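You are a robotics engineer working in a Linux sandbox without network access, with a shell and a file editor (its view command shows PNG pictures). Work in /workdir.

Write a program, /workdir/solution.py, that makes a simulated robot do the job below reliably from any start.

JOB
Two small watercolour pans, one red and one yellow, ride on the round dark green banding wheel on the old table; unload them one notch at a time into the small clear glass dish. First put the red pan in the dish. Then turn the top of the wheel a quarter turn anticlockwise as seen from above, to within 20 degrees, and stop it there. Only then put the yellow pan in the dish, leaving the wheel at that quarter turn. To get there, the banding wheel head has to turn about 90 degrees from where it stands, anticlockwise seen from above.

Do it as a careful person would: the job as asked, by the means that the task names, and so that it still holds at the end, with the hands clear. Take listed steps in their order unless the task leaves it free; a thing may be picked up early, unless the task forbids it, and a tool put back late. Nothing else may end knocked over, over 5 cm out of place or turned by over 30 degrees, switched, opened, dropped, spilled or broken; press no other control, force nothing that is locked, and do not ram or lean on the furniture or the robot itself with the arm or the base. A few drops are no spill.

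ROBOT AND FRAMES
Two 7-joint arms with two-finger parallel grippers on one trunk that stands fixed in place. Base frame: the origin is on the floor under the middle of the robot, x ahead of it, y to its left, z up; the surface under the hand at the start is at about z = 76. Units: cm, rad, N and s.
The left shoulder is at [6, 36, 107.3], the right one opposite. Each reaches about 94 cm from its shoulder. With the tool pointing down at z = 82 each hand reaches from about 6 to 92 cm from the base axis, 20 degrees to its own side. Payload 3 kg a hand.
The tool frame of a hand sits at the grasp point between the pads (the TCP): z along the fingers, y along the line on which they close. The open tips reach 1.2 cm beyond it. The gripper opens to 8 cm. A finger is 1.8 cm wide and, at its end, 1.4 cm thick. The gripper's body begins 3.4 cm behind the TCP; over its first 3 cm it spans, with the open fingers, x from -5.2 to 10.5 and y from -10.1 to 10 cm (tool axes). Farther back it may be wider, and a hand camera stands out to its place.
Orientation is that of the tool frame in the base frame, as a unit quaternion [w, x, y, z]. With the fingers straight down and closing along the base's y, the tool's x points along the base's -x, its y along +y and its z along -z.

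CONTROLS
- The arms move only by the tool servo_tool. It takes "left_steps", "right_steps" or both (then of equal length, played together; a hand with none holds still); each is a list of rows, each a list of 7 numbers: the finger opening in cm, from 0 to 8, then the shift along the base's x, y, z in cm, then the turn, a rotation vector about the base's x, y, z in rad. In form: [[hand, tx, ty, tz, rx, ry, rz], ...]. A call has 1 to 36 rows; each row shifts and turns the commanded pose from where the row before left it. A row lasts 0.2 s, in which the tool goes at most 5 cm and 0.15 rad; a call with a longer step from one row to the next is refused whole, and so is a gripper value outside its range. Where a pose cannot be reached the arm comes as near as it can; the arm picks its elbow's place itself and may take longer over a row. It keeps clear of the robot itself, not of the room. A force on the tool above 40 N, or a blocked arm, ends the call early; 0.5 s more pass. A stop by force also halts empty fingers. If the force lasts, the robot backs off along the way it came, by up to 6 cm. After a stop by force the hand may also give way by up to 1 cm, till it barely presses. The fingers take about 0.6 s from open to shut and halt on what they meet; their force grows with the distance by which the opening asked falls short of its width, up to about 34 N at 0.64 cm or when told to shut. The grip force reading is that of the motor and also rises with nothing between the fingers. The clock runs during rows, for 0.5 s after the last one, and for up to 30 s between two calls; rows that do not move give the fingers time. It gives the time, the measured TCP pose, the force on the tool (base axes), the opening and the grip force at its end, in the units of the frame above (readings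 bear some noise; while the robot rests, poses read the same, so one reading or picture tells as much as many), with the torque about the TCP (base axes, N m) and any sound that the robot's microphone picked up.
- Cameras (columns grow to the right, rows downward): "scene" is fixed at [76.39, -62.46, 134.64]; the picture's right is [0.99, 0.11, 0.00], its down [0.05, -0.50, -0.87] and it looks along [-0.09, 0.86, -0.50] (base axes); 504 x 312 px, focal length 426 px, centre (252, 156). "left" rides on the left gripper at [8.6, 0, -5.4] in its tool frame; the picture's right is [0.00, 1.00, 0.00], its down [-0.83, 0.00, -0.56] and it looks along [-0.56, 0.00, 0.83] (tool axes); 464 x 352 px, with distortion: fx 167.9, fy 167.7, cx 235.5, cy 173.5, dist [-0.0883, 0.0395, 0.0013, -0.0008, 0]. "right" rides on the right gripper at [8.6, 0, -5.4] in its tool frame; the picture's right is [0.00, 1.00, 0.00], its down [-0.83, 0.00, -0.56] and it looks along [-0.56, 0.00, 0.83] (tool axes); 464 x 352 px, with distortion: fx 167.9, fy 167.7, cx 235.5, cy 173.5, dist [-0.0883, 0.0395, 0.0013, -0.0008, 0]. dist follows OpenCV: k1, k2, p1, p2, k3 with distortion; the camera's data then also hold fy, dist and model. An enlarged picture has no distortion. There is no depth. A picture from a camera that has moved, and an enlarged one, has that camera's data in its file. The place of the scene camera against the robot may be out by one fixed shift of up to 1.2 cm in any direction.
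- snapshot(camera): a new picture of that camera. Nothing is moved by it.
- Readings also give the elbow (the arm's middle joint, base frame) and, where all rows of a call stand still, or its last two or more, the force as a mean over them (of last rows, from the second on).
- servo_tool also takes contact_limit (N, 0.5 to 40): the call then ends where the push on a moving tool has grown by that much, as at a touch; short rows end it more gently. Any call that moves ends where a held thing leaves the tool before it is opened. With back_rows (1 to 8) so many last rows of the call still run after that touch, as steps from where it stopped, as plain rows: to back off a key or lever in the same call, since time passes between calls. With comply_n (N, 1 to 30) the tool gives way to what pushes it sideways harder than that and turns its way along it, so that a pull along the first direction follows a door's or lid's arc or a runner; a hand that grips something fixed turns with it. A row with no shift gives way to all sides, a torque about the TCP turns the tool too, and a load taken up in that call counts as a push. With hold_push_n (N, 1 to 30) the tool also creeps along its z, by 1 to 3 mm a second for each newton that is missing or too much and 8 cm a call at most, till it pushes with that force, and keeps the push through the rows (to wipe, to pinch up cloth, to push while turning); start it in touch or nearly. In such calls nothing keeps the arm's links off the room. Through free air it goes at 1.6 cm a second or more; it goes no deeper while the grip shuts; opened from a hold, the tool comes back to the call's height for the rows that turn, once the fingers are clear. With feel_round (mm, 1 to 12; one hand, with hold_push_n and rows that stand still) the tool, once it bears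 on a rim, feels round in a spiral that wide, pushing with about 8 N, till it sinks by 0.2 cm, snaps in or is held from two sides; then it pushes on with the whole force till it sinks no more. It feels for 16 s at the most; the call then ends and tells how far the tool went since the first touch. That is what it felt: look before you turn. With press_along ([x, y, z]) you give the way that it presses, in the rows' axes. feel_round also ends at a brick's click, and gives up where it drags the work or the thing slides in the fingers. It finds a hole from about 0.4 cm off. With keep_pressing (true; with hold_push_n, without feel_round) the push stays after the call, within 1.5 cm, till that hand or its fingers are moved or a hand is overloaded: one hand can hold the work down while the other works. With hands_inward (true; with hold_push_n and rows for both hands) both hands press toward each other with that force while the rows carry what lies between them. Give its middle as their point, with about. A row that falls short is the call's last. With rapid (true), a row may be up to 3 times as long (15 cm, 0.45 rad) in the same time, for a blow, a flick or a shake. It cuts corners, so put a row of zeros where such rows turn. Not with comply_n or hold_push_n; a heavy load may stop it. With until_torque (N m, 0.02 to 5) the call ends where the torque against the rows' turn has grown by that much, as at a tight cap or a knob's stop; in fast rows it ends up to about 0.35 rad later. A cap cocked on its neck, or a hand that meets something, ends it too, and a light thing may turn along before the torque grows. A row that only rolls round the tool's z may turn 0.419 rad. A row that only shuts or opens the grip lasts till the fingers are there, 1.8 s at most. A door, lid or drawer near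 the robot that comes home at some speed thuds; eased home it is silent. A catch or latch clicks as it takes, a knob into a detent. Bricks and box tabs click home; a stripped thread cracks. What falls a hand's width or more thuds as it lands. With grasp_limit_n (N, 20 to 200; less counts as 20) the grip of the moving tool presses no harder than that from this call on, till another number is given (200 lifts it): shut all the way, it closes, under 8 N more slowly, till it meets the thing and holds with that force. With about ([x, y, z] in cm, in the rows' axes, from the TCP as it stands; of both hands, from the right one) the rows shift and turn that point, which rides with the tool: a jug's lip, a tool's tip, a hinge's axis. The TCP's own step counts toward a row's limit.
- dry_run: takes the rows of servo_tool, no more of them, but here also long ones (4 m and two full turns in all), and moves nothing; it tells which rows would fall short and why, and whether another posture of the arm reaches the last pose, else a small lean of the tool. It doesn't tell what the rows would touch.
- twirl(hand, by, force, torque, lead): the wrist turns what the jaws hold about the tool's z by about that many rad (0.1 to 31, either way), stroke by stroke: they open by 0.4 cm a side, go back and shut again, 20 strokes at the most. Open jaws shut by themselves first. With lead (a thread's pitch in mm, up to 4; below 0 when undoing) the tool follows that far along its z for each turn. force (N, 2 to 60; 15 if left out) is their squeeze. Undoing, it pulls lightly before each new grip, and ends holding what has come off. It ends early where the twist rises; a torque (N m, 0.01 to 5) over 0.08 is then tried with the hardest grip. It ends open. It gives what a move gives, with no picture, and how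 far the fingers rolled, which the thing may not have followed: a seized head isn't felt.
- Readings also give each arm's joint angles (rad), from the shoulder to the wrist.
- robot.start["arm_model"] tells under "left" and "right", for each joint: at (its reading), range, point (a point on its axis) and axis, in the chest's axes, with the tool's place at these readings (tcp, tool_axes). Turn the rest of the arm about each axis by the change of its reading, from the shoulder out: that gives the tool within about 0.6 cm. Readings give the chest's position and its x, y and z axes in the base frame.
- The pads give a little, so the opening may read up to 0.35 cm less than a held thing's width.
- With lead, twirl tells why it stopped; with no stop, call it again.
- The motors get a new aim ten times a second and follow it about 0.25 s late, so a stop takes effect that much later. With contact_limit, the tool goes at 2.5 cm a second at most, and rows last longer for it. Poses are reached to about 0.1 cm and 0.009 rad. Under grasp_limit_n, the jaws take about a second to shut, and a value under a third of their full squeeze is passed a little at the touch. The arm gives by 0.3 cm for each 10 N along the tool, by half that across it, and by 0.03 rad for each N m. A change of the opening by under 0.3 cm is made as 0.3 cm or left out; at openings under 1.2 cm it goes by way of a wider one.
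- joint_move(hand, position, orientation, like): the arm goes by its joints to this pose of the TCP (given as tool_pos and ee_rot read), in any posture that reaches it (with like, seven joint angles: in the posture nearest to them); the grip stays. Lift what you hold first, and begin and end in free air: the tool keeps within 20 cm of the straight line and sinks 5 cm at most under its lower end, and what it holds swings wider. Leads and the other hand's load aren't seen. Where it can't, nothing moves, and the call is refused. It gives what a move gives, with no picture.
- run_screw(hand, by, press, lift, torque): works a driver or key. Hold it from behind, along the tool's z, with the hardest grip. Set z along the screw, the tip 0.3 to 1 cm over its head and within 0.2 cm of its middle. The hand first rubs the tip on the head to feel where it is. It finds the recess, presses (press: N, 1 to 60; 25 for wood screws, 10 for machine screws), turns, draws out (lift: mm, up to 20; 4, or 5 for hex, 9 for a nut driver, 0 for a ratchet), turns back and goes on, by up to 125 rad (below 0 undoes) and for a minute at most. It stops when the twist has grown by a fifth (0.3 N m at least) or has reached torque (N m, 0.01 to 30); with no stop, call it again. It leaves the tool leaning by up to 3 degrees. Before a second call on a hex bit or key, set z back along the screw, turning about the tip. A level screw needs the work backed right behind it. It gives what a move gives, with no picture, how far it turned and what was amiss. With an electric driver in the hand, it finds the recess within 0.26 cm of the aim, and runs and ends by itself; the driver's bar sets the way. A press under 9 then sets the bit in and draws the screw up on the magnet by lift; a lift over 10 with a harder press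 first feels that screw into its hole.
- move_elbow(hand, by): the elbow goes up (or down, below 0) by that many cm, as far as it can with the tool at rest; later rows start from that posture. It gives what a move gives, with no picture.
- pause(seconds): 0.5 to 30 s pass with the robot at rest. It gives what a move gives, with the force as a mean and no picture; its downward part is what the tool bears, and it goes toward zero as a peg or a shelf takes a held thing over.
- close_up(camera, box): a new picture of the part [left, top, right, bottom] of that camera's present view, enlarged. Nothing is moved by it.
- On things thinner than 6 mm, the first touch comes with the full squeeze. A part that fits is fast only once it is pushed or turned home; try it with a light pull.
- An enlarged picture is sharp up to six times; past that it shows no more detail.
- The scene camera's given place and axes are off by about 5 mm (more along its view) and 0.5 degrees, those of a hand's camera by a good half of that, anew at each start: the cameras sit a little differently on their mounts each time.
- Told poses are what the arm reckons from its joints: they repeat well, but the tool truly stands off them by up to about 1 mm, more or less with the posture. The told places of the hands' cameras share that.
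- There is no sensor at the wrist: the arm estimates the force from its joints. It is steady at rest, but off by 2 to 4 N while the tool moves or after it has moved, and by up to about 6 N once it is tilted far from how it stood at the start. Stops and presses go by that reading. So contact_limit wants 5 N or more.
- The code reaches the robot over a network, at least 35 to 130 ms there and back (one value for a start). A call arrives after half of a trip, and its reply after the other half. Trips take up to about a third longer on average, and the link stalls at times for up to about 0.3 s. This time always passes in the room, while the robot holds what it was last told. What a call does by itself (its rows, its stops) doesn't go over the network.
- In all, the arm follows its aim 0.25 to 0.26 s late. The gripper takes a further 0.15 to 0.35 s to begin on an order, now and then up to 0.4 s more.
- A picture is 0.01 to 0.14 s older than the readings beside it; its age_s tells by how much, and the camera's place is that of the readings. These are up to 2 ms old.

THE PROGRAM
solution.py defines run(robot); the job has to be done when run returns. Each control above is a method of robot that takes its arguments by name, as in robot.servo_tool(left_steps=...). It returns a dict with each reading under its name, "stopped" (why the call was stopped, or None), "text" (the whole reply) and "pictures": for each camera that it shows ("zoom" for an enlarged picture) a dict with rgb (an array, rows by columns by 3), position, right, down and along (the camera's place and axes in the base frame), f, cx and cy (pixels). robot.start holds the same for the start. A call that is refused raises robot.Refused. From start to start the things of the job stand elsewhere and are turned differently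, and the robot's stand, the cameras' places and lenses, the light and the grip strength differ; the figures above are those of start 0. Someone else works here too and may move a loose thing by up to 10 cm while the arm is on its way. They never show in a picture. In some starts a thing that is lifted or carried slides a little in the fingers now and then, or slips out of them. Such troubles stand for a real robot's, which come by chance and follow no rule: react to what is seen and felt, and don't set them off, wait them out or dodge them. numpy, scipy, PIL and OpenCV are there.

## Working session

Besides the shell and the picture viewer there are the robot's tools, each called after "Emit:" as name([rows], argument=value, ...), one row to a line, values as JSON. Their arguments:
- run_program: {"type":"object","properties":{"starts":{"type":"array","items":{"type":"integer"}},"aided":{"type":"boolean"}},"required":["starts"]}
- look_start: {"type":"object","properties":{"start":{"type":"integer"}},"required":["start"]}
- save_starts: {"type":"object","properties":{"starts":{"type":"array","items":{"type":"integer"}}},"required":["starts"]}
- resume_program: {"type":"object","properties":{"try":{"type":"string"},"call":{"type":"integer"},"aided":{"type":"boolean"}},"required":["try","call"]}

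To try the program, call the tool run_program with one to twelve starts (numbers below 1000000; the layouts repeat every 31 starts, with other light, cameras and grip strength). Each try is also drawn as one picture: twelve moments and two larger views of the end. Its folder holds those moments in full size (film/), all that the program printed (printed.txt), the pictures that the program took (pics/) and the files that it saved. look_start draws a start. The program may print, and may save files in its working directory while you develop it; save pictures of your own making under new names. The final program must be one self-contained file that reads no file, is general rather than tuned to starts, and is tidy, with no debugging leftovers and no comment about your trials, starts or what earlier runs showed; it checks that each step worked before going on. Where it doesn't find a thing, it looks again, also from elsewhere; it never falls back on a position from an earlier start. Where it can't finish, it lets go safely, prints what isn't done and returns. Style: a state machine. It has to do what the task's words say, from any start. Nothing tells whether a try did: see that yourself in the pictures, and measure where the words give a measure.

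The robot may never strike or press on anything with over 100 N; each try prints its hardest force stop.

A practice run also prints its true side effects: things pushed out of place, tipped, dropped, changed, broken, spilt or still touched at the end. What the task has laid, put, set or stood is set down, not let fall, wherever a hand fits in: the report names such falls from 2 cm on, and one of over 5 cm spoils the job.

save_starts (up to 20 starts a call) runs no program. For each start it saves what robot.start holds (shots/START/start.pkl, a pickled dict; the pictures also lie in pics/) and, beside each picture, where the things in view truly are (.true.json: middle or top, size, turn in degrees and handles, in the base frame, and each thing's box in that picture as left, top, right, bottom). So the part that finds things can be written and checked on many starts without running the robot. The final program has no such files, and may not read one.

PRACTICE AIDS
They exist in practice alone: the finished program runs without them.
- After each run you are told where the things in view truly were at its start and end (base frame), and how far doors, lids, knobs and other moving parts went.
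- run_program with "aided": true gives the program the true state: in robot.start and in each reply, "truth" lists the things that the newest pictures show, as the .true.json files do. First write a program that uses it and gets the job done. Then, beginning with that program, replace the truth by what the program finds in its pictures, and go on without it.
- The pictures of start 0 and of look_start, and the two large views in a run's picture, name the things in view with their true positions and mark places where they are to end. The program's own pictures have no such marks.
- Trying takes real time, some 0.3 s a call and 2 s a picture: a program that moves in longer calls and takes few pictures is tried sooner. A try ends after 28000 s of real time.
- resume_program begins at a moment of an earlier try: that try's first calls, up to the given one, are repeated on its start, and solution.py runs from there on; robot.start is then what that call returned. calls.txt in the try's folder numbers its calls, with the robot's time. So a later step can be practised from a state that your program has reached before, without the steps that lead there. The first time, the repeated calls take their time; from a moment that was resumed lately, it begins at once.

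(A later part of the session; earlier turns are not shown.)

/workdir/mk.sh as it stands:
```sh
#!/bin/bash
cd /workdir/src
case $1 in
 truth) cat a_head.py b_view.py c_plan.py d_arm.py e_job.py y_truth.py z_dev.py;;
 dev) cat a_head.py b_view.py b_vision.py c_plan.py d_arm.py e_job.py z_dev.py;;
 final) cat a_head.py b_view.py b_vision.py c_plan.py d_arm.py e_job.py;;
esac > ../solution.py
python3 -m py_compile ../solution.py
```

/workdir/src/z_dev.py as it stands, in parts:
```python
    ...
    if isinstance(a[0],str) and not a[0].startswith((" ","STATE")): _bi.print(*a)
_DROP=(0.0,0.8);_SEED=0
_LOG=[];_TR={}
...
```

```bash
cd /workdir && cat src/e_job.py
```

```text
# ---------------------------------------------------------------- the job

class Job:
    """A state machine: each state is a method that returns the name of the next one."""

    MOST_VISITS = 14
    GOOD_FALL = 1.4
    LOOKOUTS = ((52.0, 22.0, 0.0), (50.0, 26.0, 0.5), (56.0, 16.0, -0.2), (45.0, 18.0, 0.25))

    def __init__(self, robot):
        self.robot = robot
        self.left, self.right = Arm(robot, "left"), Arm(robot, "right")
        self.arm = self.left
        self.visits = Counter()
        self.wheel = self.dish = None
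        self.colour = "red"         # the pan that is being moved
        self.pan = None             # where it lies
        self.last_seen = None       # where to look for it first
        self.hold = None            # how it sits in the fingers
        self.riders = dict.fromkeys(PAINTS)     # the pans on the wheel
        self.delivered = {}         # the pans in the dish
        self.marker = None          # the yellow pan, by which the wheel's turn is measured
        self.turned = 0.0           # how far the wheel has turned
        self.aim = QUARTER          # and how far it is to turn
        self.doubted = None         # a place that a look from close by failed to confirm
        self.trouble = ""

    def run(self):
        state = "survey"
        while state != "done":
            self.visits[state, self.colour] += 1
            if self.visits[state, self.colour] > self.MOST_VISITS:
                state = self.fail(f"too many attempts to {state}")
            try:
                state = getattr(self, state)()
            except self.robot.Refused as refusal:
                state = "report" if state == "give_up" else self.fail(f"a call was refused ({refusal})")

    # ---- helpers

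    def fail(self, trouble):
        self.trouble = trouble
        return "give_up"

    def other_arm(self):
        return self.right if self.arm is self.left else self.left

    def use(self, arm):
        self.arm = arm
        self.other_arm().park()

    def layout(self):
        pans = [pan for group in (self.riders, self.delivered)
                for colour, pan in group.items() if colour != self.colour]
        return Layout(self.wheel, self.dish, tuple(pans))

    def turn_is_due(self):
        return self.colour == "yellow" and abs(self.turned - QUARTER) > np.radians(15)

    def holding(self):
        return self.arm.width > 0.6

    def lost(self):
        """The pan has left the fingers: it is to be looked for below the hand."""
        print(f"The {self.colour} pan slipped out of the fingers.")
        self.hold, self.last_seen = None, self.arm.position[:2]
        self.arm.rise(TRAVEL_Z)
        self.arm.opening = 7.0
        return "locate"

    def doubts(self, xy):
        """Whether to look again from above; no if that has shown the thing at this very place."""
        again = self.doubted is None or distance(self.doubted, xy) > 0.4
        self.doubted = xy
        return again

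    def inspect_wheel(self, driven=0.0):
        """Find the pans on the wheel, from other sides too if one is missing, and count its turn."""
        self.use(self.left)
        self.arm.opening = 7.0
        expected, self.riders = set(self.riders), {}
        for aside in (0.0, 0.6, -0.6):
            view = self.arm.look_down(at(self.wheel, WHEEL_Z), WHEEL_RADIUS + 3, aside=aside)
            seen = WHEEL.fit(view, self.wheel, 3.0)
            if seen is not None and distance(seen, self.wheel) > 0.4:
                self.wheel = seen[:2]
            for colour in PAINTS.keys() - self.delivered.keys() - self.riders.keys():
                pan = find_pan(view, colour, WHEEL_Z, self.wheel, WHEEL_RADIUS)
                if pan is not None:
                    self.riders[colour] = pan
            if expected <= self.riders.keys():
                break
        self.turned += self.measure_turn(self.riders.get("yellow"), driven)
        self.marker = self.riders.get("yellow")
        return view

    def measure_turn(self, marker, driven):
        """The marker's turn if it has ridden rigidly on the wheel, else about the turn driven."""
        if marker is None or self.marker is None:
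            return driven
        surplus = wrap(marker.yaw - self.marker.yaw - driven, np.pi)
        if distance(self.marker.turned_about(self.wheel, driven + surplus).xy, marker.xy) < 0.6:
            return driven + surplus
        return driven + surplus / 2 if driven and abs(surplus) < np.radians(25) else driven

    def inspect_dish(self, view):
        """Update the dish's place and the pans in it from a view; False if it is not there."""
        seen = DISH.fit(view, self.dish, 3.0)
        if seen is None:
            return False
        shift, self.dish = seen[:2] - self.dish, seen[:2]
        self.delivered = {colour: replace(pan, xy=pan.xy + shift) for colour, pan in self.delivered.items()}
        for colour in PAINTS:
            pan = find_pan(view, colour, DISH_FLOOR_Z, self.dish, DISH_RADIUS - 1)
            if pan is not None:
                self.delivered[colour] = pan
        return True

    def seek_dish(self):
        """Look over the table for a dish that is no longer where it was."""
        for aside in (0.0, 0.5, -0.5):
            view = self.arm.look_down(at(self.dish, DISH_RIM_Z), 18.0, 17.0, aside)
            seen = DISH.fit(view, self.dish, 13.0)
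            if seen is not None:
                shift, self.dish = seen[:2] - self.dish, seen[:2]
                self.delivered = {colour: replace(pan, xy=pan.xy + shift)
                                  for colour, pan in self.delivered.items()}
                return True
        return False

    def spot(self, view, base, centre, radius):
        """The pan that is being moved, whichever way up, on one level of a view."""
        pan = find_pan(view, self.colour, base, centre, radius)
        return pan or find_overturned(view, base, centre, radius, self.layout().pans)

    def plan_transfer(self, arm):
        """The grasp and the release for one arm, the grasp leaning as the release will."""
        layout = self.layout()
        grasp = release = None
        for _ in range(2):
            grasp = plan_grasp(arm, self.pan, layout, release.lean if release else 0.0)
            if grasp is None:
                return None, None
            release = plan_dish_release(arm, hold_of(self.pan, grasp, grasp.width), layout)
            if release is None or abs(release.lean - grasp.lean) < 0.1:
                break
        return grasp, release

    def better_with_other_arm(self, release):
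        if release is not None and release.fall <= self.GOOD_FALL:
            return False
        sample = Pan(np.zeros(2), 0.0, 0.0)
        grasp = Move(at(sample.xy, tip_depth(0.2) + TIP_GAP), 0.0, 0.2, 0.0, 0.0)
        rival = plan_dish_release(self.other_arm(), hold_of(sample, grasp, PAN_SIZE[1]), self.layout())
        return rival is not None and (release is None or rival.fall < release.fall - 0.5)

    def let_go(self):
        self.arm.grip(self.arm.width + 0.6)
        self.hold, self.last_seen = None, self.arm.position[:2]
        self.arm.move(self.arm.position + (0, 0, 3.0), pace=0.75)
        self.arm.rise(TRAVEL_Z)

    def lay_on_table(self):
        """Set the held pan down on a clear part of the table that both arms reach."""
        arm = self.arm
        spots = self.wheel + lattice(np.arange(-22, -9, 1.0), np.arange(-20, 1, 1.0))
        spots = spots[(distance(spots, self.wheel) > WHEEL_RADIUS + 9)
                      & (distance(spots, self.dish) > DISH_RADIUS + 7)]
        middle = np.array([self.wheel[0] - 18, 0.0])
        release = plan_release(arm, self.hold, self.layout(), spots, TABLE_Z,
                               lambda spots, axes: 0.1 * distance(spots, middle))
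        if release is None:
            return False
        arm.travel(release.position + (0, 0, 3.0), release.axes, 2.0)
        if self.holding():
            arm.lower(release.position, release.axes)
        if not self.holding() or arm.position[2] > release.position[2] + 1.0:
            return False
        self.let_go()
        return True

    # ---- states

    def survey(self):
        """Find the wheel and the dish roughly; on a later visit, from other places."""
        attempt = self.visits["survey", self.colour] - 1
        if attempt > len(self.LOOKOUTS):
            return self.fail("the wheel or the dish was not found")
        pictures = self.robot.start["pictures"]
        if attempt:
            x, y, yaw = self.LOOKOUTS[attempt - 1]
            for arm, side in ((self.left, 1), (self.right, -1)):
                arm.park()
            for arm, side in ((self.left, 1), (self.right, -1)):
                arm.move((x, side * y, 108.0), tool_axes(-side * yaw, 0.2))
            pictures = {name: self.robot.snapshot(camera=name)["pictures"][name] for name in pictures}
        views = [View(picture) for picture in pictures.values()]
        self.wheel, wheel_lead = WHEEL.search(views, *WORKSPACE)
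        self.dish, dish_lead = DISH.search(views, *WORKSPACE)
        return "calibrate" if min(wheel_lead, dish_lead) > 0.25 else "survey"

    def calibrate(self):
        """Look closely at the dish with the right hand and at the wheel with the left."""
        self.use(self.right)
        dish = self.right.calibrate(DISH, self.dish)
        if dish is None:
            return "survey"
        self.use(self.left)
        wheel = self.left.calibrate(WHEEL, self.wheel)
        if wheel is None:
            return "survey"
        self.dish, self.wheel, self.last_seen = dish, wheel, wheel
        return "locate"

    def locate(self):
        """Find the pan that is to be moved, on the wheel or wherever else it has got to."""
        self.delivered.pop(self.colour, None)
        if distance(self.last_seen, self.wheel) < WHEEL_RADIUS + 3:
            view = self.inspect_wheel()
            self.pan = self.riders.get(self.colour) or self.spot(view, WHEEL_Z, self.wheel, WHEEL_RADIUS)
            if self.pan is not None:
                return "grasp"
        for aside in (0.0, 0.6, -0.6):
            view = self.arm.look_down(at(self.last_seen, TABLE_Z), 13.0, 18.0, aside)
            self.pan = self.spot(view, TABLE_Z, self.last_seen, 14.0)
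            if self.pan is not None:
                return "confirm" if distance(self.pan.xy, self.dish) < DISH_RADIUS - 1 else "grasp"
        return self.fail(f"the {self.colour} pan was not found")

    def grasp(self):
        """Take the pan, after a last look from just above it."""
        pan = self.pan
        plans = [(arm, *self.plan_transfer(arm)) for arm in (self.left, self.right)]
        plans = [(grasp.cost + (min(release.cost, 8) if release else 8), arm, grasp)
                 for arm, grasp, release in plans if grasp is not None]
        if not plans:
            return "fetch"
        _, arm, grasp = min(plans, key=lambda plan: plan[0])
        self.use(arm)
        self.last_seen = pan.xy
        arm.opening = grasp.opening
        arm.travel(grasp.position + (0, 0, 3.5), grasp.axes)
        seen = self.spot(arm.close_up(at(pan.xy, pan.base), 5.0), pan.base, pan.xy, 2.0)
        if (seen is None or distance(seen.xy, pan.xy) > 0.7) and self.doubts(pan.xy):
            return "locate"
        if not arm.lower(grasp.position, grasp.axes) and arm.position[2] > grasp.position[2] + 0.25:
            arm.rise(TRAVEL_Z)
            return "locate"
        arm.grip(0.0)
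        if not grasp.width - 0.5 < arm.width < grasp.across + 0.4:
            arm.grip(grasp.opening)
            arm.rise(TRAVEL_Z)
            return "locate"
        self.hold = hold_of(pan, grasp, arm.width + 0.1)
        self.riders.pop(self.colour, None)
        self.marker = self.riders.get("yellow")
        arm.move(arm.position + (0, 0, 1.5), pace=0.5)
        if self.holding():
            arm.rise(TRAVEL_Z)
        return "carry" if self.holding() else self.lost()

    def fetch(self):
        """Aim the wheel at the least turn that brings a pan on its far side within reach."""
        if self.pan.base == WHEEL_Z:
            for angle in np.radians(sorted(range(-180, 181, 6), key=abs)[3:]):
                if self.colour == "red" and self.turned + angle > np.radians(55):
                    continue
                brought = [self.pan.turned_about(self.wheel, angle + error) for error in (-0.05, 0.05)]
                if all(plan_grasp(self.left, pan, Layout(self.wheel)) for pan in brought):
                    self.aim = self.turned + angle
                    return "turn"
        return self.fail(f"the {self.colour} pan is out of reach")

    def carry(self):
        """Bring the pan over the dish, and see where the dish stands now."""
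        arm = self.arm
        release = plan_dish_release(arm, self.hold, self.layout())
        if self.turn_is_due() or self.better_with_other_arm(release):
            return "pass_on"
        if release is None:
            return self.fail("the dish is out of reach")
        arm.travel(at(release.position, TRAVEL_Z), release.axes, 2.0)
        if not self.holding():
            return self.lost()
        expected = self.dish
        found = self.inspect_dish(arm.close_up(at(self.dish, DISH_RIM_Z - 1), DISH_RADIUS + 4))
        if not found and not self.seek_dish():
            return self.fail("the dish was not found") if self.holding() else self.lost()
        if not self.holding():
            return self.lost()
        return "place" if distance(expected, self.dish) < 1.5 else "carry"

    def place(self):
        """Come down to the rim, see that the dish is still there, and set the pan down in it."""
        arm = self.arm
        release = plan_dish_release(arm, self.hold, self.layout())
        if release is None:
            return "carry"
        arm.move(at(release.position, TRAVEL_Z), release.axes, 1.5)
        if self.holding():
            arm.move(at(release.position, max(DISH_RIM_Z + 3, release.position[2] + 2)), release.axes, 1.0)
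        if not self.holding():
            return self.lost()
        seen = DISH.fit(arm.close_up(at(self.dish, DISH_RIM_Z - 1), DISH_RADIUS + 3), self.dish, 2.0)
        print("  LOW", seen, DISH.last)
        if (seen is None or distance(seen, self.dish) > 1.0) and self.doubts(self.dish):
            arm.rise(TRAVEL_Z)
            return "carry" if self.holding() else self.lost()
        arm.lower(release.position, release.axes)
        if not self.holding():
            return self.lost()
        if arm.position[2] > release.position[2] + 0.9:
            arm.rise(TRAVEL_Z)
            return "carry" if self.holding() else self.lost()
        self.let_go()
        return "confirm"

    def pass_on(self):
        """Leave the pan on the table, for the other arm or till the wheel stands right again."""
        if self.lay_on_table():
            self.aim = QUARTER
            return "turn" if self.turn_is_due() else "locate"
        return self.fail("there is no room to pass the pan on") if self.holding() else self.lost()

    def confirm(self):
        """See that the pan lies in the dish."""
        self.arm.opening = 7.0
        view = self.arm.look_down(at(self.dish, DISH_RIM_Z - 1), DISH_RADIUS + 4, 12.0)
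        if not self.inspect_dish(view):
            return "confirm" if self.seek_dish() else self.fail("the dish was not found")
        pan = self.spot(view, DISH_FLOOR_Z, self.dish, DISH_RADIUS - 1)
        if pan is None:
            return "locate"
        self.delivered[self.colour] = pan
        if self.colour == "yellow":
            return "finish"
        self.colour, self.last_seen, self.aim = "yellow", self.wheel, QUARTER
        self.inspect_wheel()
        return "turn"

    def turn(self):
        """Press the shut fingers on the wheel and ride round with it, till it stands as aimed."""
        missing = self.aim - self.turned
        if abs(missing) < np.radians(6):
            self.pan = self.riders.get(self.colour)
            return "grasp" if self.pan is not None else "locate"
        arm = self.left
        self.use(arm)
        for share in (1.0, 0.5, 0.25):
            angle = share * float(np.clip(missing, -1.1 * QUARTER, 1.1 * QUARTER))
            press = plan_turn(arm, Layout(self.wheel, None, tuple(self.riders.values())), angle)
            if press is not None:
                break
        else:
            return self.fail("there is no free place on the wheel to turn it by")
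        arm.opening = 0.0
        arm.travel(press.position + (0, 0, 2.5), press.axes)
        view = arm.close_up(at(press.position, WHEEL_Z), 6.0)
        near = [find_pan(view, colour, WHEEL_Z, press.position[:2], 5.0) for colour in self.riders]
        driven = 0.0
        if all(seen is None or distance(seen.xy, known.xy) < 1.5
               for seen, known in zip(near, self.riders.values())):
            arm.move(press.position - (0, 0, 0.8), press.axes, 0.3, contact_limit=TOUCH_N)
            if abs(arm.position[2] - press.position[2]) < 0.35:
                driven = self.ride(angle)
            arm.move(arm.position + (0, 0, 3.5), pace=0.7)
        self.inspect_wheel(driven)
        return "turn"

    def ride(self, angle):
        """Carry the wheel round under the fingertips; returns the angle that the hand went."""
        arm, before = self.arm, self.arm.axes
        push = dict(hold_push_n=8.0, press_along=[0, 0, -1])
        arm.servo([STILL] * 4, **push)
        stages = np.linspace(0, angle, max(3, int(abs(angle) / 0.075)))
        spoke = at(arm.position[:2] - self.wheel, 0.0)
        path = np.array([about_z(stage) @ spoke for stage in stages])
        arm.servo([(step, (0, 0, stages[1])) for step in np.diff(path, axis=0)] + [STILL] * 2, **push)
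        return Rotation.from_matrix(arm.axes @ before.T).as_rotvec()[2]

    def finish(self):
        self.arm.park()
        print(f"Both pans are in the dish; the wheel is turned by {np.degrees(self.turned):.0f} degrees.")
        return "done"

    def give_up(self):
        """Set down what is held and take the hands away."""
        if self.hold is not None and self.holding() and not self.lay_on_table():
            self.arm.move(at(self.arm.position, TABLE_Z + 1), pace=0.5, contact_limit=TOUCH_N)
            self.let_go()
        self.arm.park()
        return "report"

    def report(self):
        steps = {"put the red pan in the dish": "red" in self.delivered,
                 "turn the wheel a quarter turn": abs(self.turned - QUARTER) < np.radians(20),
                 "put the yellow pan in the dish": "yellow" in self.delivered}
        print(f"Stopped because {self.trouble}. Not done: "
              + "; ".join(step for step, done in steps.items() if not done) + ".")
        return "done"


def run(robot):
    Job(robot).run()
```

```bash
cd /workdir && sed -i 's/^_DROP=(0.0,0.8);/_DROP=None;/' src/z_dev.py && ./mk.sh dev && grep -n "^_DROP" solution.py && cat summ.py mv.py vdata.py test_plan.py
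```

```text
1034:_DROP=None;_SEED=0
import sys,glob,re,pickle,numpy as np
from vdata import truth
for d in sorted(glob.glob(f'runs/{sys.argv[1]}*'),key=lambda d:int(d.split('start')[1])):
    try: L=open(d+'/log.txt').read().splitlines()
    except FileNotFoundError: continue
    st=' '.join(l.split()[1][:5] for l in L if l.startswith('STATE'))
    print(d[5:],st.replace('surve calib locat ','').replace('grasp carry place confi','GCPC'))
    ex=[re.sub(r'\s+',' ',l.strip()) for l in L if l.startswith(('  CAL','  LOW'))]
    if len(sys.argv)>2: print('    ',' | '.join(re.sub(r'(\.\d\d)\d+',r'\1',e) for e in ex))
    for l in L:
        if l.startswith('  mv') and ('stopped' in l or '[(' in l) and not re.search(r'86\.\d+\] w 0\.0',l): print('   ',l[:190])
        if not l.startswith((' ','STATE','Both')): print('    !',l)
    # disturbances: things that jumped between two pictures
    V=[p for p in pickle.load(open(d+'/views.pkl','rb')) if p.get('truth')]
    prev=None
    for i,p in enumerate(V):
        T=truth(p['truth']);ang=[t['now'] for t in p['truth'] if 'head' in t['name']]
        if prev is not None:
            if 'dish' in T and 'dish' in prev[0] and np.linalg.norm(T['dish']-prev[0]['dish'])>0.6: print('    dish moved',i,p['state'],prev[0]['dish'],T['dish'])
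            A=[t for t in prev[0].get('pans',[]) if t['centre'][2]==85.5];B=[t for t in T.get('pans',[]) if t['centre'][2]==85.5]
            if len(A)==len(B) and ang and prev[1] and abs(ang[0]-prev[1][0])<5:
                for a,b in zip(A,B):
                    if np.linalg.norm(np.subtract(a['centre'],b['centre']))>1 and all(np.linalg.norm(np.subtract(u['centre'],b['centre']))>1 for u in A): print('    pan moved',i,p['state'],a['centre'],a['yaw'],b['centre'],b['yaw'])
        prev=T,ang
import pickle,cv2,numpy as np,sys
ims=[]
for a in sys.argv[1:]:
    d,ii=a.split(':');L=pickle.load(open(f'runs/{d}/views.pkl','rb'))
    for i in ii.split(','):
        im=cv2.resize(L[int(i)]['rgb'],(464,352)).copy();cv2.putText(im,f"{d[4:]}:{i} {L[int(i)]['state']}",(4,16),0,0.5,(0,255,255),1);ims.append(im)
n=min(4,len(ims))
while len(ims)%n: ims.append(ims[0]*0)
cv2.imwrite('v/a.png',np.vstack([np.hstack(ims[i:i+n]) for i in range(0,len(ims),n)])[:,:,::-1])
import pickle,glob,json,numpy as np,cv2
exec(open('/workdir/src/a_head.py').read()+open('/workdir/src/b_view.py').read())
from tab2 import load
def truth(T):
    o={}
    for t in T or []:
        if 'head' in t['name']: o['wheel']=np.array(t['centre'][:2])
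        if 'glass dish' in t['name']: o['dish']=np.array(t['centre'][:2])
        if 'colour pan' in t['name']: o.setdefault('pans',[]).append(t)
    return o
def shots(ss=None):
    for f in sorted(glob.glob('/workdir/shots/*/start.pkl'),key=lambda f:int(f.split('/')[-2])):
        s=int(f.split('/')[-2])
        if ss is not None and s not in ss: continue
        d=pickle.load(open(f,'rb'))
        yield s,d['pictures'],truth(load(s))
def logged(pat='*'):
    for f in sorted(glob.glob(f'/workdir/runs/{pat}/views.pkl')):
        for i,p in enumerate(pickle.load(open(f,'rb'))):
            if p.get('truth') and p['state']!='start': yield f.split('/')[-2]+f':{i}',p,truth(p['truth'])
import pickle,time,sys
exec(''.join(open(f'src/{f}.py').read() for f in('a_head','b_view','b_vision','c_plan','d_arm','e_job')))
from tab2 import load
class Rb: pass
for s in map(int,sys.argv[1:]) if sys.argv[1:] else range(31):
    rb=Rb();rb.start=pickle.load(open(f'shots/{s}/start.pkl','rb'));th=load(s)
    J=Job(rb)
    J.wheel=w=np.array([t for t in th if t['name']=='banding wheel head'][0]['centre'][:2])
    J.dish=di=np.array([t for t in th if 'dish' in t['name']][0]['centre'][:2])
    ps=sorted([t for t in th if 'pan' in t['name']],key=lambda t:t['centre'][0])
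    red,yel=[Pan(np.array(t['centre'][:2]),np.radians(t['yaw']+90),85) for t in ps]
    y2=Pan(w+about_z(QUARTER)[:2,:2]@(yel.xy-w),yel.yaw+QUARTER,85)
    t0=time.time();o=f'{s:2d}'
    for J.colour,J.pan,J.riders in(('red',red,{'yellow':yel}),('yellow',y2,{})):
      for leg in range(2):
        plans={a:J.plan_transfer(a) for a in(J.left,J.right)}
        able=[a for a in plans if plans[a][0] is not None]
        if not able: o+=' NO GRASP';break
        J.arm=a=min(able,key=lambda arm: plans[arm][0].cost + (min(plans[arm][1].cost,8) if plans[arm][1] else 8))
        g,r=plans[a];h=hold_of(J.pan,g,g.width)
        o+=f' | {a.name[0]} g {np.degrees(g.lean):3.0f}/{np.degrees(g.yaw-a.bearing(J.pan.xy)):3.0f} w{g.width} op{g.opening:.1f}'
        if J.better_with_other_arm(r):
            o+=' RELAY';J.pan=Pan(np.array([w[0]-18,0]),a.bearing([w[0]-18,0])+J.pan.yaw-g.yaw,76);continue
        p=Pan(r.position[:2]+(h.points@r.axes.T).mean(0)[:2],r.yaw+J.pan.yaw-g.yaw,76.6)
        o+=f' r {np.degrees(r.lean):3.0f}/{np.degrees(r.yaw-a.bearing(di)):3.0f} fall {r.fall:.1f} off {distance(p.xy,di):.1f}'
        if 'red' in J.delivered: o+=f" gap {J.delivered['red'].gap(p.points()[:,:2]).min():.1f}"
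        J.delivered[J.colour]=p;break
    print(o,f'{time.time()-t0:.0f}s')
```

Emit:
run_program(starts=[0,1,3,4,7,8], aided=true)

```text
start 0: the program ran to its end; ended at 206 s after 113 calls; force stops 0; side effects: none; picture: runs/013_start0/film.png
truly, at the start (base frame, cm): watercolour pan middle [84.7, 7.7, 85.5], turned 163.0 degrees; small glass dish middle [84.2, -3.6, 78.1], turned 37.0 degrees; banding wheel head middle [87.0, 13.0, 84.3], turned to 0.0 degrees (shut 0.0, open 360.0); watercolour pan middle [87.0, 18.4, 85.5], turned 174.0 degrees; dried flower bunch middle [99.1, -25.1, 99.9], turned 180.0 degrees; grey urn middle [98.1, -25.0, 89.7], turned 180.0 degrees
truly, at the end (base frame, cm): watercolour pan middle [85.0, -3.0, 77.1], turned 122.0 degrees; small glass dish middle [84.2, -3.6, 78.1], turned 37.0 degrees; banding wheel head middle [87.0, 13.0, 84.3], turned to 88.4 degrees (shut 0.0, open 360.0); watercolour pan middle [83.6, -3.8, 78.1], turned -147.0 degrees; paper strip middle [36.0, -69.8, 80.0], its own corners [[48.9, -65.3, 80.1], [22.9, -65.8, 80.1], [23.0, -74.3, 80.1], [49.0, -73.8, 80.0]], 100% lying open
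truly, parts that move: banding wheel head turns from 0 (shut) to 360 (open) degrees: 0 at the start, -0.6 to 89.1 on the way, 88.4 at the end; far table drawer slides from 0 (shut) to 312 (open) mm: 0 at the start, 0 to 0 on the way, 0 at the end; near table drawer slides from 0 (shut) to 312 (open) mm: 0 at the start, 0 to 0 on the way, 0 at the end
Both pans are in the dish; the wheel is turned by 88 degrees.

start 1: the program ran to its end; ended at 142 s after 75 calls; force stops 0; side effects: none; picture: runs/013_start1/film.png
truly, at the start (base frame, cm): watercolour pan middle [77.1, 8.7, 85.5], turned 152.0 degrees; small glass dish middle [71.6, -17.2, 78.1], turned 126.0 degrees; banding wheel head middle [82.0, 13.0, 84.3], turned to 0.0 degrees (shut 0.0, open 360.0); watercolour pan middle [85.5, 7.4, 85.5], turned 113.0 degrees; tall beaded vase middle [86.3, 39.0, 97.5], turned 180.0 degrees; terracotta vase middle [79.8, 53.0, 95.3], turned 180.0 degrees; dried flower bunch middle [94.1, -25.1, 99.9], turned 180.0 degrees; banding wheel middle [82.0, 13.0, 79.1], turned 180.0 degrees; grey urn middle [93.1, -25.0, 89.7], turned 180.0 degrees; slim vase middle [74.4, 61.5, 88.2], turned 180.0 degrees
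truly, at the end (base frame, cm): watercolour pan middle [72.4, -16.4, 77.1], turned 136.0 degrees; small glass dish middle [71.6, -17.2, 78.1], turned 126.0 degrees; banding wheel head middle [82.0, 13.0, 84.3], turned to 86.6 degrees (shut 0.0, open 360.0); watercolour pan middle [71.5, -17.2, 78.1], turned 141.0 degrees; terracotta vase middle [79.8, 53.0, 95.3], turned 180.0 degrees
truly, parts that move: banding wheel head turns from 0 (shut) to 360 (open) degrees: 0 at the start, -0.5 to 88.3 on the way, 86.6 at the end
Both pans are in the dish; the wheel is turned by 88 degrees.

start 3: the program ran to its end; ended at 140 s after 70 calls; force stops 0; side effects: none; picture: runs/013_start3/film.png
truly, at the start (base frame, cm): watercolour pan middle [76.6, 12.5, 85.5], turned 159.0 degrees; small glass dish middle [64.3, -3.3, 78.1], turned -178.0 degrees; banding wheel head middle [82.0, 13.0, 84.3], turned to 0.0 degrees (shut 0.0, open 360.0); watercolour pan middle [79.0, 17.6, 85.5], turned -157.0 degrees; dried flower bunch middle [94.1, -25.1, 99.9], turned 180.0 degrees; grey urn middle [93.1, -25.0, 89.7], turned 180.0 degrees; tall beaded vase middle [86.3, 39.0, 97.5], turned 180.0 degrees; terracotta vase middle [79.8, 53.0, 95.3], turned 180.0 degrees; slim vase middle [74.4, 61.5, 88.2], turned 180.0 degrees; far table drawer middle [74.5, -7.5, 67.7], slid to 0.0 (shut 0.0, open 31.2); banding wheel middle [82.0, 13.0, 79.1], turned 180.0 degrees
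truly, at the end (base frame, cm): watercolour pan middle [65.7, -4.2, 77.1], turned 54.0 degrees; small glass dish middle [64.3, -3.3, 78.1], turned -178.0 degrees; banding wheel head middle [82.0, 13.0, 84.3], turned to 90.4 degrees (shut 0.0, open 360.0); watercolour pan middle [62.9, -2.3, 77.1], turned -125.0 degrees; terracotta vase middle [79.8, 53.0, 95.3], turned 180.0 degrees
truly, parts that move: banding wheel head turns from 0 (shut) to 360 (open) degrees: 0 at the start, -0.5 to 90.6 on the way, 90.4 at the end; far table drawer slides from 0 (shut) to 312 (open) mm: 0 at the start, 0 to 0 on the way, 0 at the end; near table drawer slides from 0 (shut) to 312 (open) mm: 0 at the start, 0 to 0 on the way, 0 at the end
Both pans are in the dish; the wheel is turned by 90 degrees.

start 4: the program ran to its end; ended at 126 s after 68 calls; force stops 0; side effects: none; picture: runs/013_start4/film.png
truly, at the start (base frame, cm): watercolour pan middle [81.4, 15.7, 85.5], turned -37.0 degrees; small glass dish middle [68.4, -4.0, 78.1], turned 64.0 degrees; banding wheel head middle [87.0, 18.0, 84.3], turned to 0.0 degrees (shut 0.0, open 360.0); watercolour pan middle [87.0, 23.0, 85.5], turned 168.0 degrees; dried flower bunch middle [99.1, -20.1, 99.9], turned 180.0 degrees
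truly, at the end (base frame, cm): watercolour pan middle [69.1, -4.9, 77.1], turned -54.0 degrees; small glass dish middle [68.4, -3.9, 78.1], turned 63.0 degrees; banding wheel head middle [87.0, 18.0, 84.3], turned to 88.9 degrees (shut 0.0, open 360.0); watercolour pan middle [67.4, -2.7, 77.1], turned -146.0 degrees; paper strip middle [36.0, -64.8, 80.0], its own corners [[48.9, -60.3, 80.1], [22.9, -60.8, 80.1], [23.0, -69.3, 80.1], [49.0, -68.8, 80.0]], 100% lying open
truly, parts that move: banding wheel head turns from 0 (shut) to 360 (open) degrees: 0 at the start, -0.6 to 89.2 on the way, 88.9 at the end; far table drawer slides from 0 (shut) to 312 (open) mm: 0 at the start, 0 to 0 on the way, 0 at the end; near table drawer slides from 0 (shut) to 312 (open) mm: 0 at the start, 0 to 0 on the way, 0 at the end
Both pans are in the dish; the wheel is turned by 89 degrees.

start 7: the program ran to its end; ended at 135 s after 70 calls; force stops 0; side effects: none; picture: runs/013_start7/film.png
truly, at the start (base frame, cm): watercolour pan middle [79.8, 8.1, 85.5], turned -32.0 degrees; small glass dish middle [64.6, -12.0, 78.1], turned 148.0 degrees; banding wheel head middle [82.0, 13.0, 84.3], turned to 0.0 degrees (shut 0.0, open 360.0); watercolour pan middle [81.7, 16.7, 85.5], turned -111.0 degrees; dried flower bunch middle [94.1, -25.1, 99.9], turned 180.0 degrees; tall beaded vase middle [86.3, 39.0, 97.5], turned 180.0 degrees; terracotta vase middle [79.8, 53.0, 95.3], turned 180.0 degrees; grey urn middle [93.1, -25.0, 89.7], turned 180.0 degrees; slim vase middle [74.4, 61.5, 88.2], turned 180.0 degrees
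truly, at the end (base frame, cm): watercolour pan middle [65.4, -12.3, 77.1], turned -32.0 degrees; small glass dish middle [64.6, -11.8, 78.1], turned 147.0 degrees; banding wheel head middle [82.0, 13.0, 84.3], turned to 88.6 degrees (shut 0.0, open 360.0); watercolour pan middle [63.3, -10.9, 77.1], turned -32.0 degrees; terracotta vase middle [79.8, 53.0, 95.3], turned 180.0 degrees
truly, parts that move: banding wheel head turns from 0 (shut) to 360 (open) degrees: 0 at the start, -1.2 to 89.4 on the way, 88.6 at the end; far table drawer slides from 0 (shut) to 312 (open) mm: 0 at the start, 0 to 0 on the way, 0 at the end; near table drawer slides from 0 (shut) to 312 (open) mm: 0 at the start, 0 to 0 on the way, 0 at the end
Both pans are in the dish; the wheel is turned by 88 degrees.

start 8: the program ran to its end; ended at 137 s after 68 calls; force stops 0; side effects: none; picture: runs/013_start8/film.png
truly, at the start (base frame, cm): watercolour pan middle [77.2, 13.0, 85.5], turned -90.0 degrees; small glass dish middle [60.5, -11.0, 78.1], turned 115.0 degrees; banding wheel head middle [82.0, 13.0, 84.3], turned to 0.0 degrees (shut 0.0, open 360.0); watercolour pan middle [84.7, 9.4, 85.5], turned 106.0 degrees; dried flower bunch middle [94.1, -25.1, 99.9], turned 180.0 degrees; tall beaded vase middle [86.3, 39.0, 97.5], turned 180.0 degrees; grey urn middle [93.1, -25.0, 89.7], turned 180.0 degrees; terracotta vase middle [79.8, 53.0, 95.3], turned 180.0 degrees; banding wheel middle [82.0, 13.0, 79.1], turned 180.0 degrees; wide saucer middle [94.5, -25.0, 77.4], turned 180.0 degrees
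truly, at the end (base frame, cm): watercolour pan middle [62.0, -11.2, 77.1], turned -101.0 degrees; small glass dish middle [60.5, -11.1, 78.1], turned 116.0 degrees; banding wheel head middle [82.0, 13.0, 84.3], turned to 89.1 degrees (shut 0.0, open 360.0); watercolour pan middle [59.0, -10.8, 77.1], turned 170.0 degrees; terracotta vase middle [79.8, 53.0, 95.3], turned 180.0 degrees
truly, parts that move: banding wheel head turns from 0 (shut) to 360 (open) degrees: 0 at the start, -0.9 to 89.2 on the way, 89.1 at the end; far table drawer slides from 0 (shut) to 312 (open) mm: 0 at the start, 0 to 0 on the way, 0 at the end
Both pans are in the dish; the wheel is turned by 89 degrees.
```

```bash
cd /workdir && python3 summ.py 013
```

```text
013_start0 grasp locat grasp carry pass_ locat GCPC turn turn grasp carry pass_ locat GCPC finis
    pan moved 10 grasp [84.7, 7.7, 85.5] 163.0 [89.3, 10.4, 85.5] 160.0
013_start1 GCPC turn turn grasp locat GCPC finis
013_start3 GCPC turn turn GCPC finis
013_start4 GCPC turn turn GCPC finis
013_start7 GCPC turn turn GCPC finis
013_start8 GCPC turn turn GCPC finis
```

View /workdir/runs/013_start0/film.png

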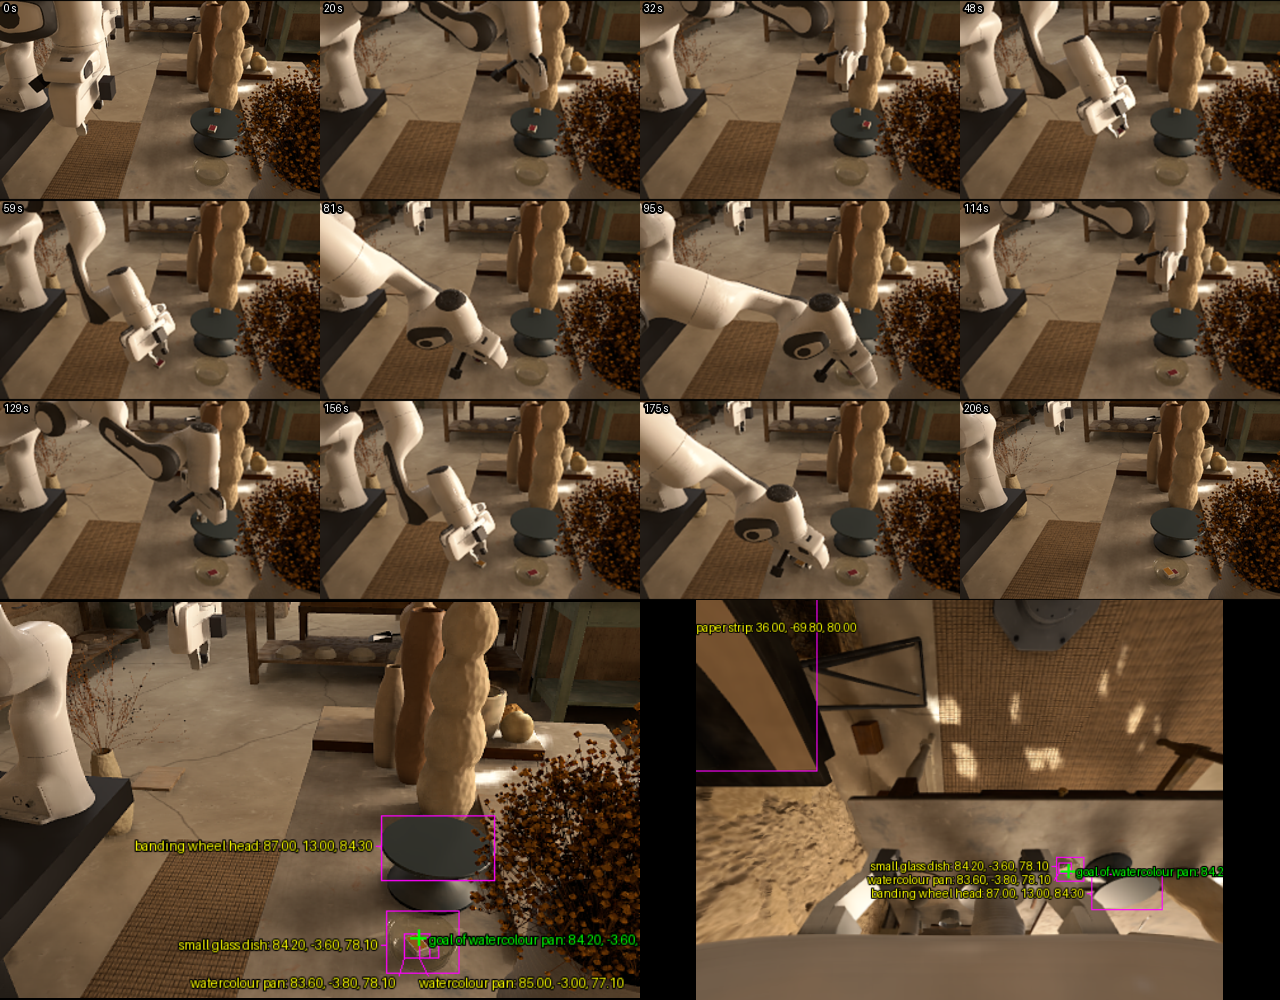

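```bash
cd /workdir && nproc && time python3 test_plan.py
```

```text
2
 0 | l g  32/  3 w3.2 op5.0 RELAY | r g  24/ 31 w2.2 op4.0 r  28/ 10 fall 0.3 off 1.5 | l g  32/ 11 w2.2 op4.0 RELAY | r g  16/ 31 w3.2 op5.0 r  16/ 10 fall 1.3 off 1.5 gap 0.2 6s
 1 | r g  28/ 30 w2.2 op4.0 r  28/ 30 fall 0.2 off 1.4 | l g  16/ 36 w3.2 op5.0 r  16/  0 fall 1.0 off 0.2 gap 0.0 7s
 2 | l g  12/ -6 w2.2 op4.0 r  16/ -0 fall 0.2 off 1.6 | l g  16/ 24 w2.2 op4.0 r   4/ -0 fall 0.4 off 2.0 gap 0.4 4s
 3 | l g   0/ 87 w2.2 op4.0 r   0/ -0 fall 0.6 off 1.8 | l g   0/ 43 w2.2 op4.0 r   0/ -0 fall 0.6 off 1.8 gap 0.4 18s
 4 | l g   0/-22 w3.2 op5.0 r   0/-20 fall 0.7 off 1.2 | l g   0/  1 w2.2 op4.0 r   4/-20 fall 0.8 off 1.8 gap 0.3 7s
 5 | l g   8/  9 w2.2 op4.0 r   8/  0 fall 0.3 off 1.6 | r g  24/-28 w3.2 op5.0 r   4/-60 fall 0.5 off 1.6 gap 0.5 17s
 6 | l g  32/ 22 w2.2 op4.0 r  32/-20 fall 0.4 off 1.5 | l g  32/-28 w3.2 op5.0 r  20/-20 fall 1.0 off 1.5 gap 0.2 4s
 7 | l g   0/-11 w3.2 op5.0 r   0/ 10 fall 0.6 off 1.1 | l g  12/ -3 w3.2 op5.0 r   4/ 10 fall 0.8 off 1.5 gap 0.4 18s
 8 | l g   0/ 18 w2.2 op4.0 r   0/ 30 fall 0.7 off 1.8 | l g   8/ 30 w3.2 op5.0 r   8/ 30 fall 0.6 off 1.3 gap 0.3 9s
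 9 | l g   0/  9 w3.2 op5.0 r   0/ -0 fall 0.6 off 1.1 | l g -16/-15 w3.2 op5.0 r   0/ -0 fall 0.7 off 0.9 gap 0.0 11s
10 | l g  12/ 32 w3.2 op5.0 r  12/  0 fall 0.3 off 0.9 | l g  12/ 13 w2.2 op4.0 r   4/  0 fall 0.5 off 2.0 gap 0.2 7s
11 | l g   0/-30 w3.2 op5.0 r  -4/ 20 fall 0.7 off 1.3 | l g   0/ 36 w2.2 op4.0 r   0/ 20 fall 0.7 off 1.8 gap 0.3 10s
12 | l g   0/  2 w2.2 op4.0 r   0/  0 fall 0.7 off 1.8 | l g   8/ 28 w3.2 op5.0 r   8/  0 fall 0.6 off 1.2 gap 0.4 8s
13 | l g   0/-34 w2.2 op4.0 r   0/ -0 fall 0.6 off 1.8 | l g   0/-12 w2.2 op4.0 r   0/ -0 fall 0.6 off 1.8 gap 0.4 6s
14 | l g   0/ 34 w3.2 op5.0 r  -4/ 20 fall 0.7 off 1.3 | l g   0/ 22 w2.2 op4.0 r   0/ 20 fall 0.7 off 1.8 gap 0.3 6s
15 | l g   0/ 46 w2.2 op4.0 r   0/ -0 fall 0.7 off 1.8 | l g   0/ 32 w3.2 op5.0 r   4/ -0 fall 0.7 off 1.2 gap 0.4 14s
16 | l g   8/ 12 w2.2 op4.0 r   8/ -0 fall 0.4 off 1.6 | l g  20/-40 w2.2 op4.0 r   8/ -0 fall 0.4 off 2.0 gap 0.4 8s
17 | l g   8/-12 w3.2 op5.0 r   8/-10 fall 0.4 off 1.1 | l g  12/-15 w3.2 op5.0 r   4/-10 fall 0.5 off 1.4 gap 0.3 6s
18 | l g   0/ 48 w2.2 op4.0 r   0/-20 fall 0.6 off 1.8 | l g   0/ 31 w2.2 op4.0 r   0/-20 fall 0.6 off 1.8 gap 0.4 10s
19 | l g   0/-22 w2.2 op4.0 r   0/-20 fall 0.6 off 1.8 | l g   0/ 16 w3.2 op5.0 r   0/-20 fall 0.9 off 1.1 gap 0.2 8s
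20 | l g  16/ 20 w2.2 op4.0 r  20/ 20 fall 0.2 off 1.6 | l g   8/ 36 w2.2 op4.0 r   8/ 20 fall 0.5 off 1.8 gap 0.2 6s
21 | l g   0/ 18 w2.2 op4.0 r   4/-10 fall 0.6 off 1.8 | l g   0/ 17 w2.2 op4.0 r   0/-10 fall 0.6 off 1.8 gap 0.3 7s
22 | l g   0/ 26 w3.2 op5.0 r   0/ -0 fall 0.7 off 1.2 | l g   0/-25 w3.2 op5.0 r   0/ -0 fall 0.7 off 1.2 gap 0.3 8s
23 | l g   0/-28 w2.2 op4.0 r   4/  0 fall 0.6 off 1.8 | l g   0/ 27 w2.2 op4.0 r   0/  0 fall 0.6 off 1.8 gap 0.4 7s
24 | l g  12/  4 w3.2 op5.0 r  12/-10 fall 0.5 off 1.1 | l g   4/ -9 w3.2 op5.0 r   4/-10 fall 1.0 off 1.4 gap 0.3 4s
25 | l g   0/  1 w2.2 op4.0 r   0/-20 fall 0.6 off 1.8 | l g   0/-42 w2.2 op4.0 r   0/-20 fall 0.6 off 1.8 gap 0.4 6s
26 | l g   0/-24 w3.2 op5.0 r   0/ 10 fall 0.6 off 1.1 | l g   8/-31 w3.2 op5.0 r   4/ 10 fall 0.8 off 1.3 gap 0.3 11s
27 | l g   0/-36 w2.2 op4.0 r   0/-50 fall 0.7 off 1.8 | l g -12/ 26 w2.2 op4.0 r   8/ 30 fall 0.7 off 1.5 gap 0.0 15s
28 | l g   0/ -0 w3.2 op5.0 r   0/ 10 fall 0.6 off 1.1 | l g  -4/ 26 w2.2 op4.0 r -16/ 10 fall 0.3 off 1.7 gap 0.1 13s
29 | l g   0/-11 w3.2 op5.0 r   0/ 30 fall 0.7 off 1.2 | l g   0/-28 w2.2 op4.0 r   0/ 30 fall 0.6 off 1.8 gap 0.3 6s
30 | l g   0/ 55 w2.2 op4.0 r   0/-30 fall 0.7 off 1.8 | l g  -4/  6 w2.2 op4.0 r -20/-30 fall 0.8 off 1.8 gap 0.4 12s
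real	4m41.246s
user	3m44.977s
sys	0m43.928s
```

Emit:
run_program(starts=[26,27,28,29,30], aided=true)

```text
start 26: the program ran to its end; ended at 137 s after 71 calls; force stops 0; side effects: none; picture: runs/014_start26/film.png
truly, at the start (base frame, cm): watercolour pan middle [75.3, 11.5, 85.5], turned -43.0 degrees; small glass dish middle [67.5, -7.2, 78.1], turned -46.0 degrees; banding wheel head middle [82.0, 13.0, 84.3], turned to 0.0 degrees (shut 0.0, open 360.0); watercolour pan middle [85.2, 14.3, 85.5], turned 44.0 degrees; terracotta vase middle [79.8, 53.0, 95.3], turned 180.0 degrees; dried flower bunch middle [94.1, -25.1, 99.9], turned 180.0 degrees; tall beaded vase middle [86.3, 39.0, 97.5], turned 180.0 degrees; slim vase middle [74.4, 61.5, 88.2], turned 180.0 degrees; grey urn middle [93.1, -25.0, 89.7], turned 180.0 degrees; banding wheel middle [82.0, 13.0, 79.1], turned 180.0 degrees
truly, at the end (base frame, cm): watercolour pan middle [68.3, -7.7, 77.1], turned -26.0 degrees; small glass dish middle [67.5, -7.3, 78.1], turned -46.0 degrees; banding wheel head middle [82.0, 13.0, 84.3], turned to 87.1 degrees (shut 0.0, open 360.0); watercolour pan middle [66.6, -6.8, 77.6], turned 154.0 degrees; terracotta vase middle [79.8, 53.0, 95.3], turned 180.0 degrees
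truly, parts that move: banding wheel head turns from 0 (shut) to 360 (open) degrees: 0 at the start, -0.8 to 89.6 on the way, 87.1 at the end
Both pans are in the dish; the wheel is turned by 89 degrees.

start 27: the program ran to its end; ended at 137 s after 69 calls; force stops 0; side effects: none; picture: runs/014_start27/film.png
truly, at the start (base frame, cm): watercolour pan middle [76.8, 10.2, 85.5], turned 34.0 degrees; small glass dish middle [73.5, -2.1, 78.1], turned -102.0 degrees; banding wheel head middle [82.0, 13.0, 84.3], turned to 0.0 degrees (shut 0.0, open 360.0); watercolour pan middle [83.1, 19.7, 85.5], turned -172.0 degrees; terracotta vase middle [79.8, 53.0, 95.3], turned -180.0 degrees; tall beaded vase middle [86.3, 39.0, 97.5], turned -180.0 degrees; slim vase middle [74.4, 61.5, 88.2], turned -180.0 degrees; dried flower bunch middle [94.1, -25.1, 99.9], turned 180.0 degrees; grey urn middle [93.1, -25.0, 89.7], turned -180.0 degrees
truly, at the end (base frame, cm): watercolour pan middle [74.0, -3.7, 77.1], turned 10.0 degrees; small glass dish middle [73.5, -2.1, 78.1], turned -103.0 degrees; banding wheel head middle [82.0, 13.0, 84.3], turned to 89.3 degrees (shut 0.0, open 360.0); watercolour pan middle [71.7, -2.1, 77.7], turned -91.0 degrees; terracotta vase middle [79.8, 53.0, 95.3], turned -180.0 degrees
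truly, parts that move: banding wheel head turns from 0 (shut) to 360 (open) degrees: 0 at the start, -0.1 to 90.2 on the way, 89.3 at the end
Both pans are in the dish; the wheel is turned by 89 degrees.

start 28: the program ran to its end; ended at 138 s after 68 calls; force stops 0; side effects: none; picture: runs/014_start28/film.png
truly, at the start (base frame, cm): watercolour pan middle [78.2, 6.9, 85.5], turned -22.0 degrees; small glass dish middle [64.6, -5.7, 78.1], turned -26.0 degrees; banding wheel head middle [82.0, 13.0, 84.3], turned to 0.0 degrees (shut 0.0, open 360.0); watercolour pan middle [85.8, 13.7, 85.5], turned -168.0 degrees; tall beaded vase middle [86.3, 39.0, 97.5], turned 180.0 degrees; terracotta vase middle [79.8, 53.0, 95.3], turned 180.0 degrees; dried flower bunch middle [94.1, -25.1, 99.9], turned 180.0 degrees; grey urn middle [93.1, -25.0, 89.7], turned 180.0 degrees; slim vase middle [74.4, 61.5, 88.2], turned 180.0 degrees; banding wheel middle [82.0, 13.0, 79.1], turned 180.0 degrees; wide saucer middle [94.5, -25.0, 77.4], turned 180.0 degrees
truly, at the end (base frame, cm): watercolour pan middle [65.5, -6.2, 77.1], turned -24.0 degrees; small glass dish middle [64.6, -5.7, 78.1], turned -26.0 degrees; banding wheel head middle [82.0, 13.0, 84.3], turned to 89.7 degrees (shut 0.0, open 360.0); watercolour pan middle [63.0, -5.1, 77.1], turned -115.0 degrees; terracotta vase middle [79.8, 53.0, 95.3], turned 180.0 degrees
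truly, parts that move: banding wheel head turns from 0 (shut) to 360 (open) degrees: 0 at the start, -0.5 to 90.4 on the way, 89.7 at the end
Both pans are in the dish; the wheel is turned by 89 degrees.

start 29: the program ran to its end; ended at 144 s after 76 calls; force stops 0; side effects: none; picture: runs/014_start29/film.png
truly, at the start (base frame, cm): watercolour pan middle [80.2, 14.2, 85.5], turned -27.0 degrees; small glass dish middle [71.0, -1.4, 78.1], turned 7.0 degrees; banding wheel head middle [82.0, 18.0, 84.3], turned to 0.0 degrees (shut 0.0, open 360.0); watercolour pan middle [84.7, 19.6, 85.5], turned 140.0 degrees; dried flower bunch middle [94.1, -20.1, 99.9], turned 180.0 degrees; tall beaded vase middle [86.3, 44.0, 97.5], turned 180.0 degrees
truly, at the end (base frame, cm): watercolour pan middle [72.1, -1.4, 77.1], turned -1.0 degrees; small glass dish middle [70.8, -1.4, 78.1], turned 8.0 degrees; banding wheel head middle [82.0, 18.0, 84.3], turned to 89.9 degrees (shut 0.0, open 360.0); watercolour pan middle [69.5, -1.0, 77.6], turned -105.0 degrees; paper strip middle [31.0, -64.8, 80.0], its own corners [[43.9, -60.3, 80.1], [17.9, -60.8, 80.1], [18.0, -69.3, 80.1], [44.0, -68.8, 80.0]], 100% lying open
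truly, parts that move: banding wheel head turns from 0 (shut) to 360 (open) degrees: 0 at the start, -0.5 to 90.7 on the way, 89.9 at the end; near table drawer slides from 0 (shut) to 312 (open) mm: 0 at the start, 0 to 0 on the way, 0 at the end
Both pans are in the dish; the wheel is turned by 89 degrees.

start 30: the program ran to its end; ended at 137 s after 69 calls; force stops 0; side effects: none; picture: runs/014_start30/film.png
truly, at the start (base frame, cm): watercolour pan middle [78.3, 13.1, 85.5], turned -53.0 degrees; small glass dish middle [71.6, 1.2, 78.1], turned -41.0 degrees; banding wheel head middle [82.0, 18.0, 84.3], turned to 0.0 degrees (shut 0.0, open 360.0); watercolour pan middle [85.9, 17.0, 85.5], turned 176.0 degrees; dried flower bunch middle [94.1, -20.1, 99.9], turned 180.0 degrees; grey urn middle [93.1, -20.0, 89.7], turned 180.0 degrees; tall beaded vase middle [86.3, 44.0, 97.5], turned 180.0 degrees; terracotta vase middle [79.8, 58.0, 95.3], turned 180.0 degrees; slim vase middle [74.4, 66.5, 88.2], turned 180.0 degrees; banding wheel middle [82.0, 18.0, 79.1], turned 180.0 degrees; wide saucer middle [94.5, -20.0, 77.4], turned 180.0 degrees
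truly, at the end (base frame, cm): watercolour pan middle [72.5, -0.3, 77.1], turned -148.0 degrees; small glass dish middle [71.6, 1.2, 78.1], turned -41.0 degrees; banding wheel head middle [82.0, 18.0, 84.3], turned to 87.4 degrees (shut 0.0, open 360.0); watercolour pan middle [70.7, 2.6, 77.1], turned -147.0 degrees; paper strip middle [31.0, -64.8, 80.0], its own corners [[43.9, -60.3, 80.1], [17.9, -60.8, 80.1], [18.0, -69.3, 80.1], [44.0, -68.8, 80.0]], 100% lying open
truly, parts that move: banding wheel head turns from 0 (shut) to 360 (open) degrees: 0 at the start, -1 to 88.7 on the way, 87.4 at the end
Both pans are in the dish; the wheel is turned by 88 degrees.
```

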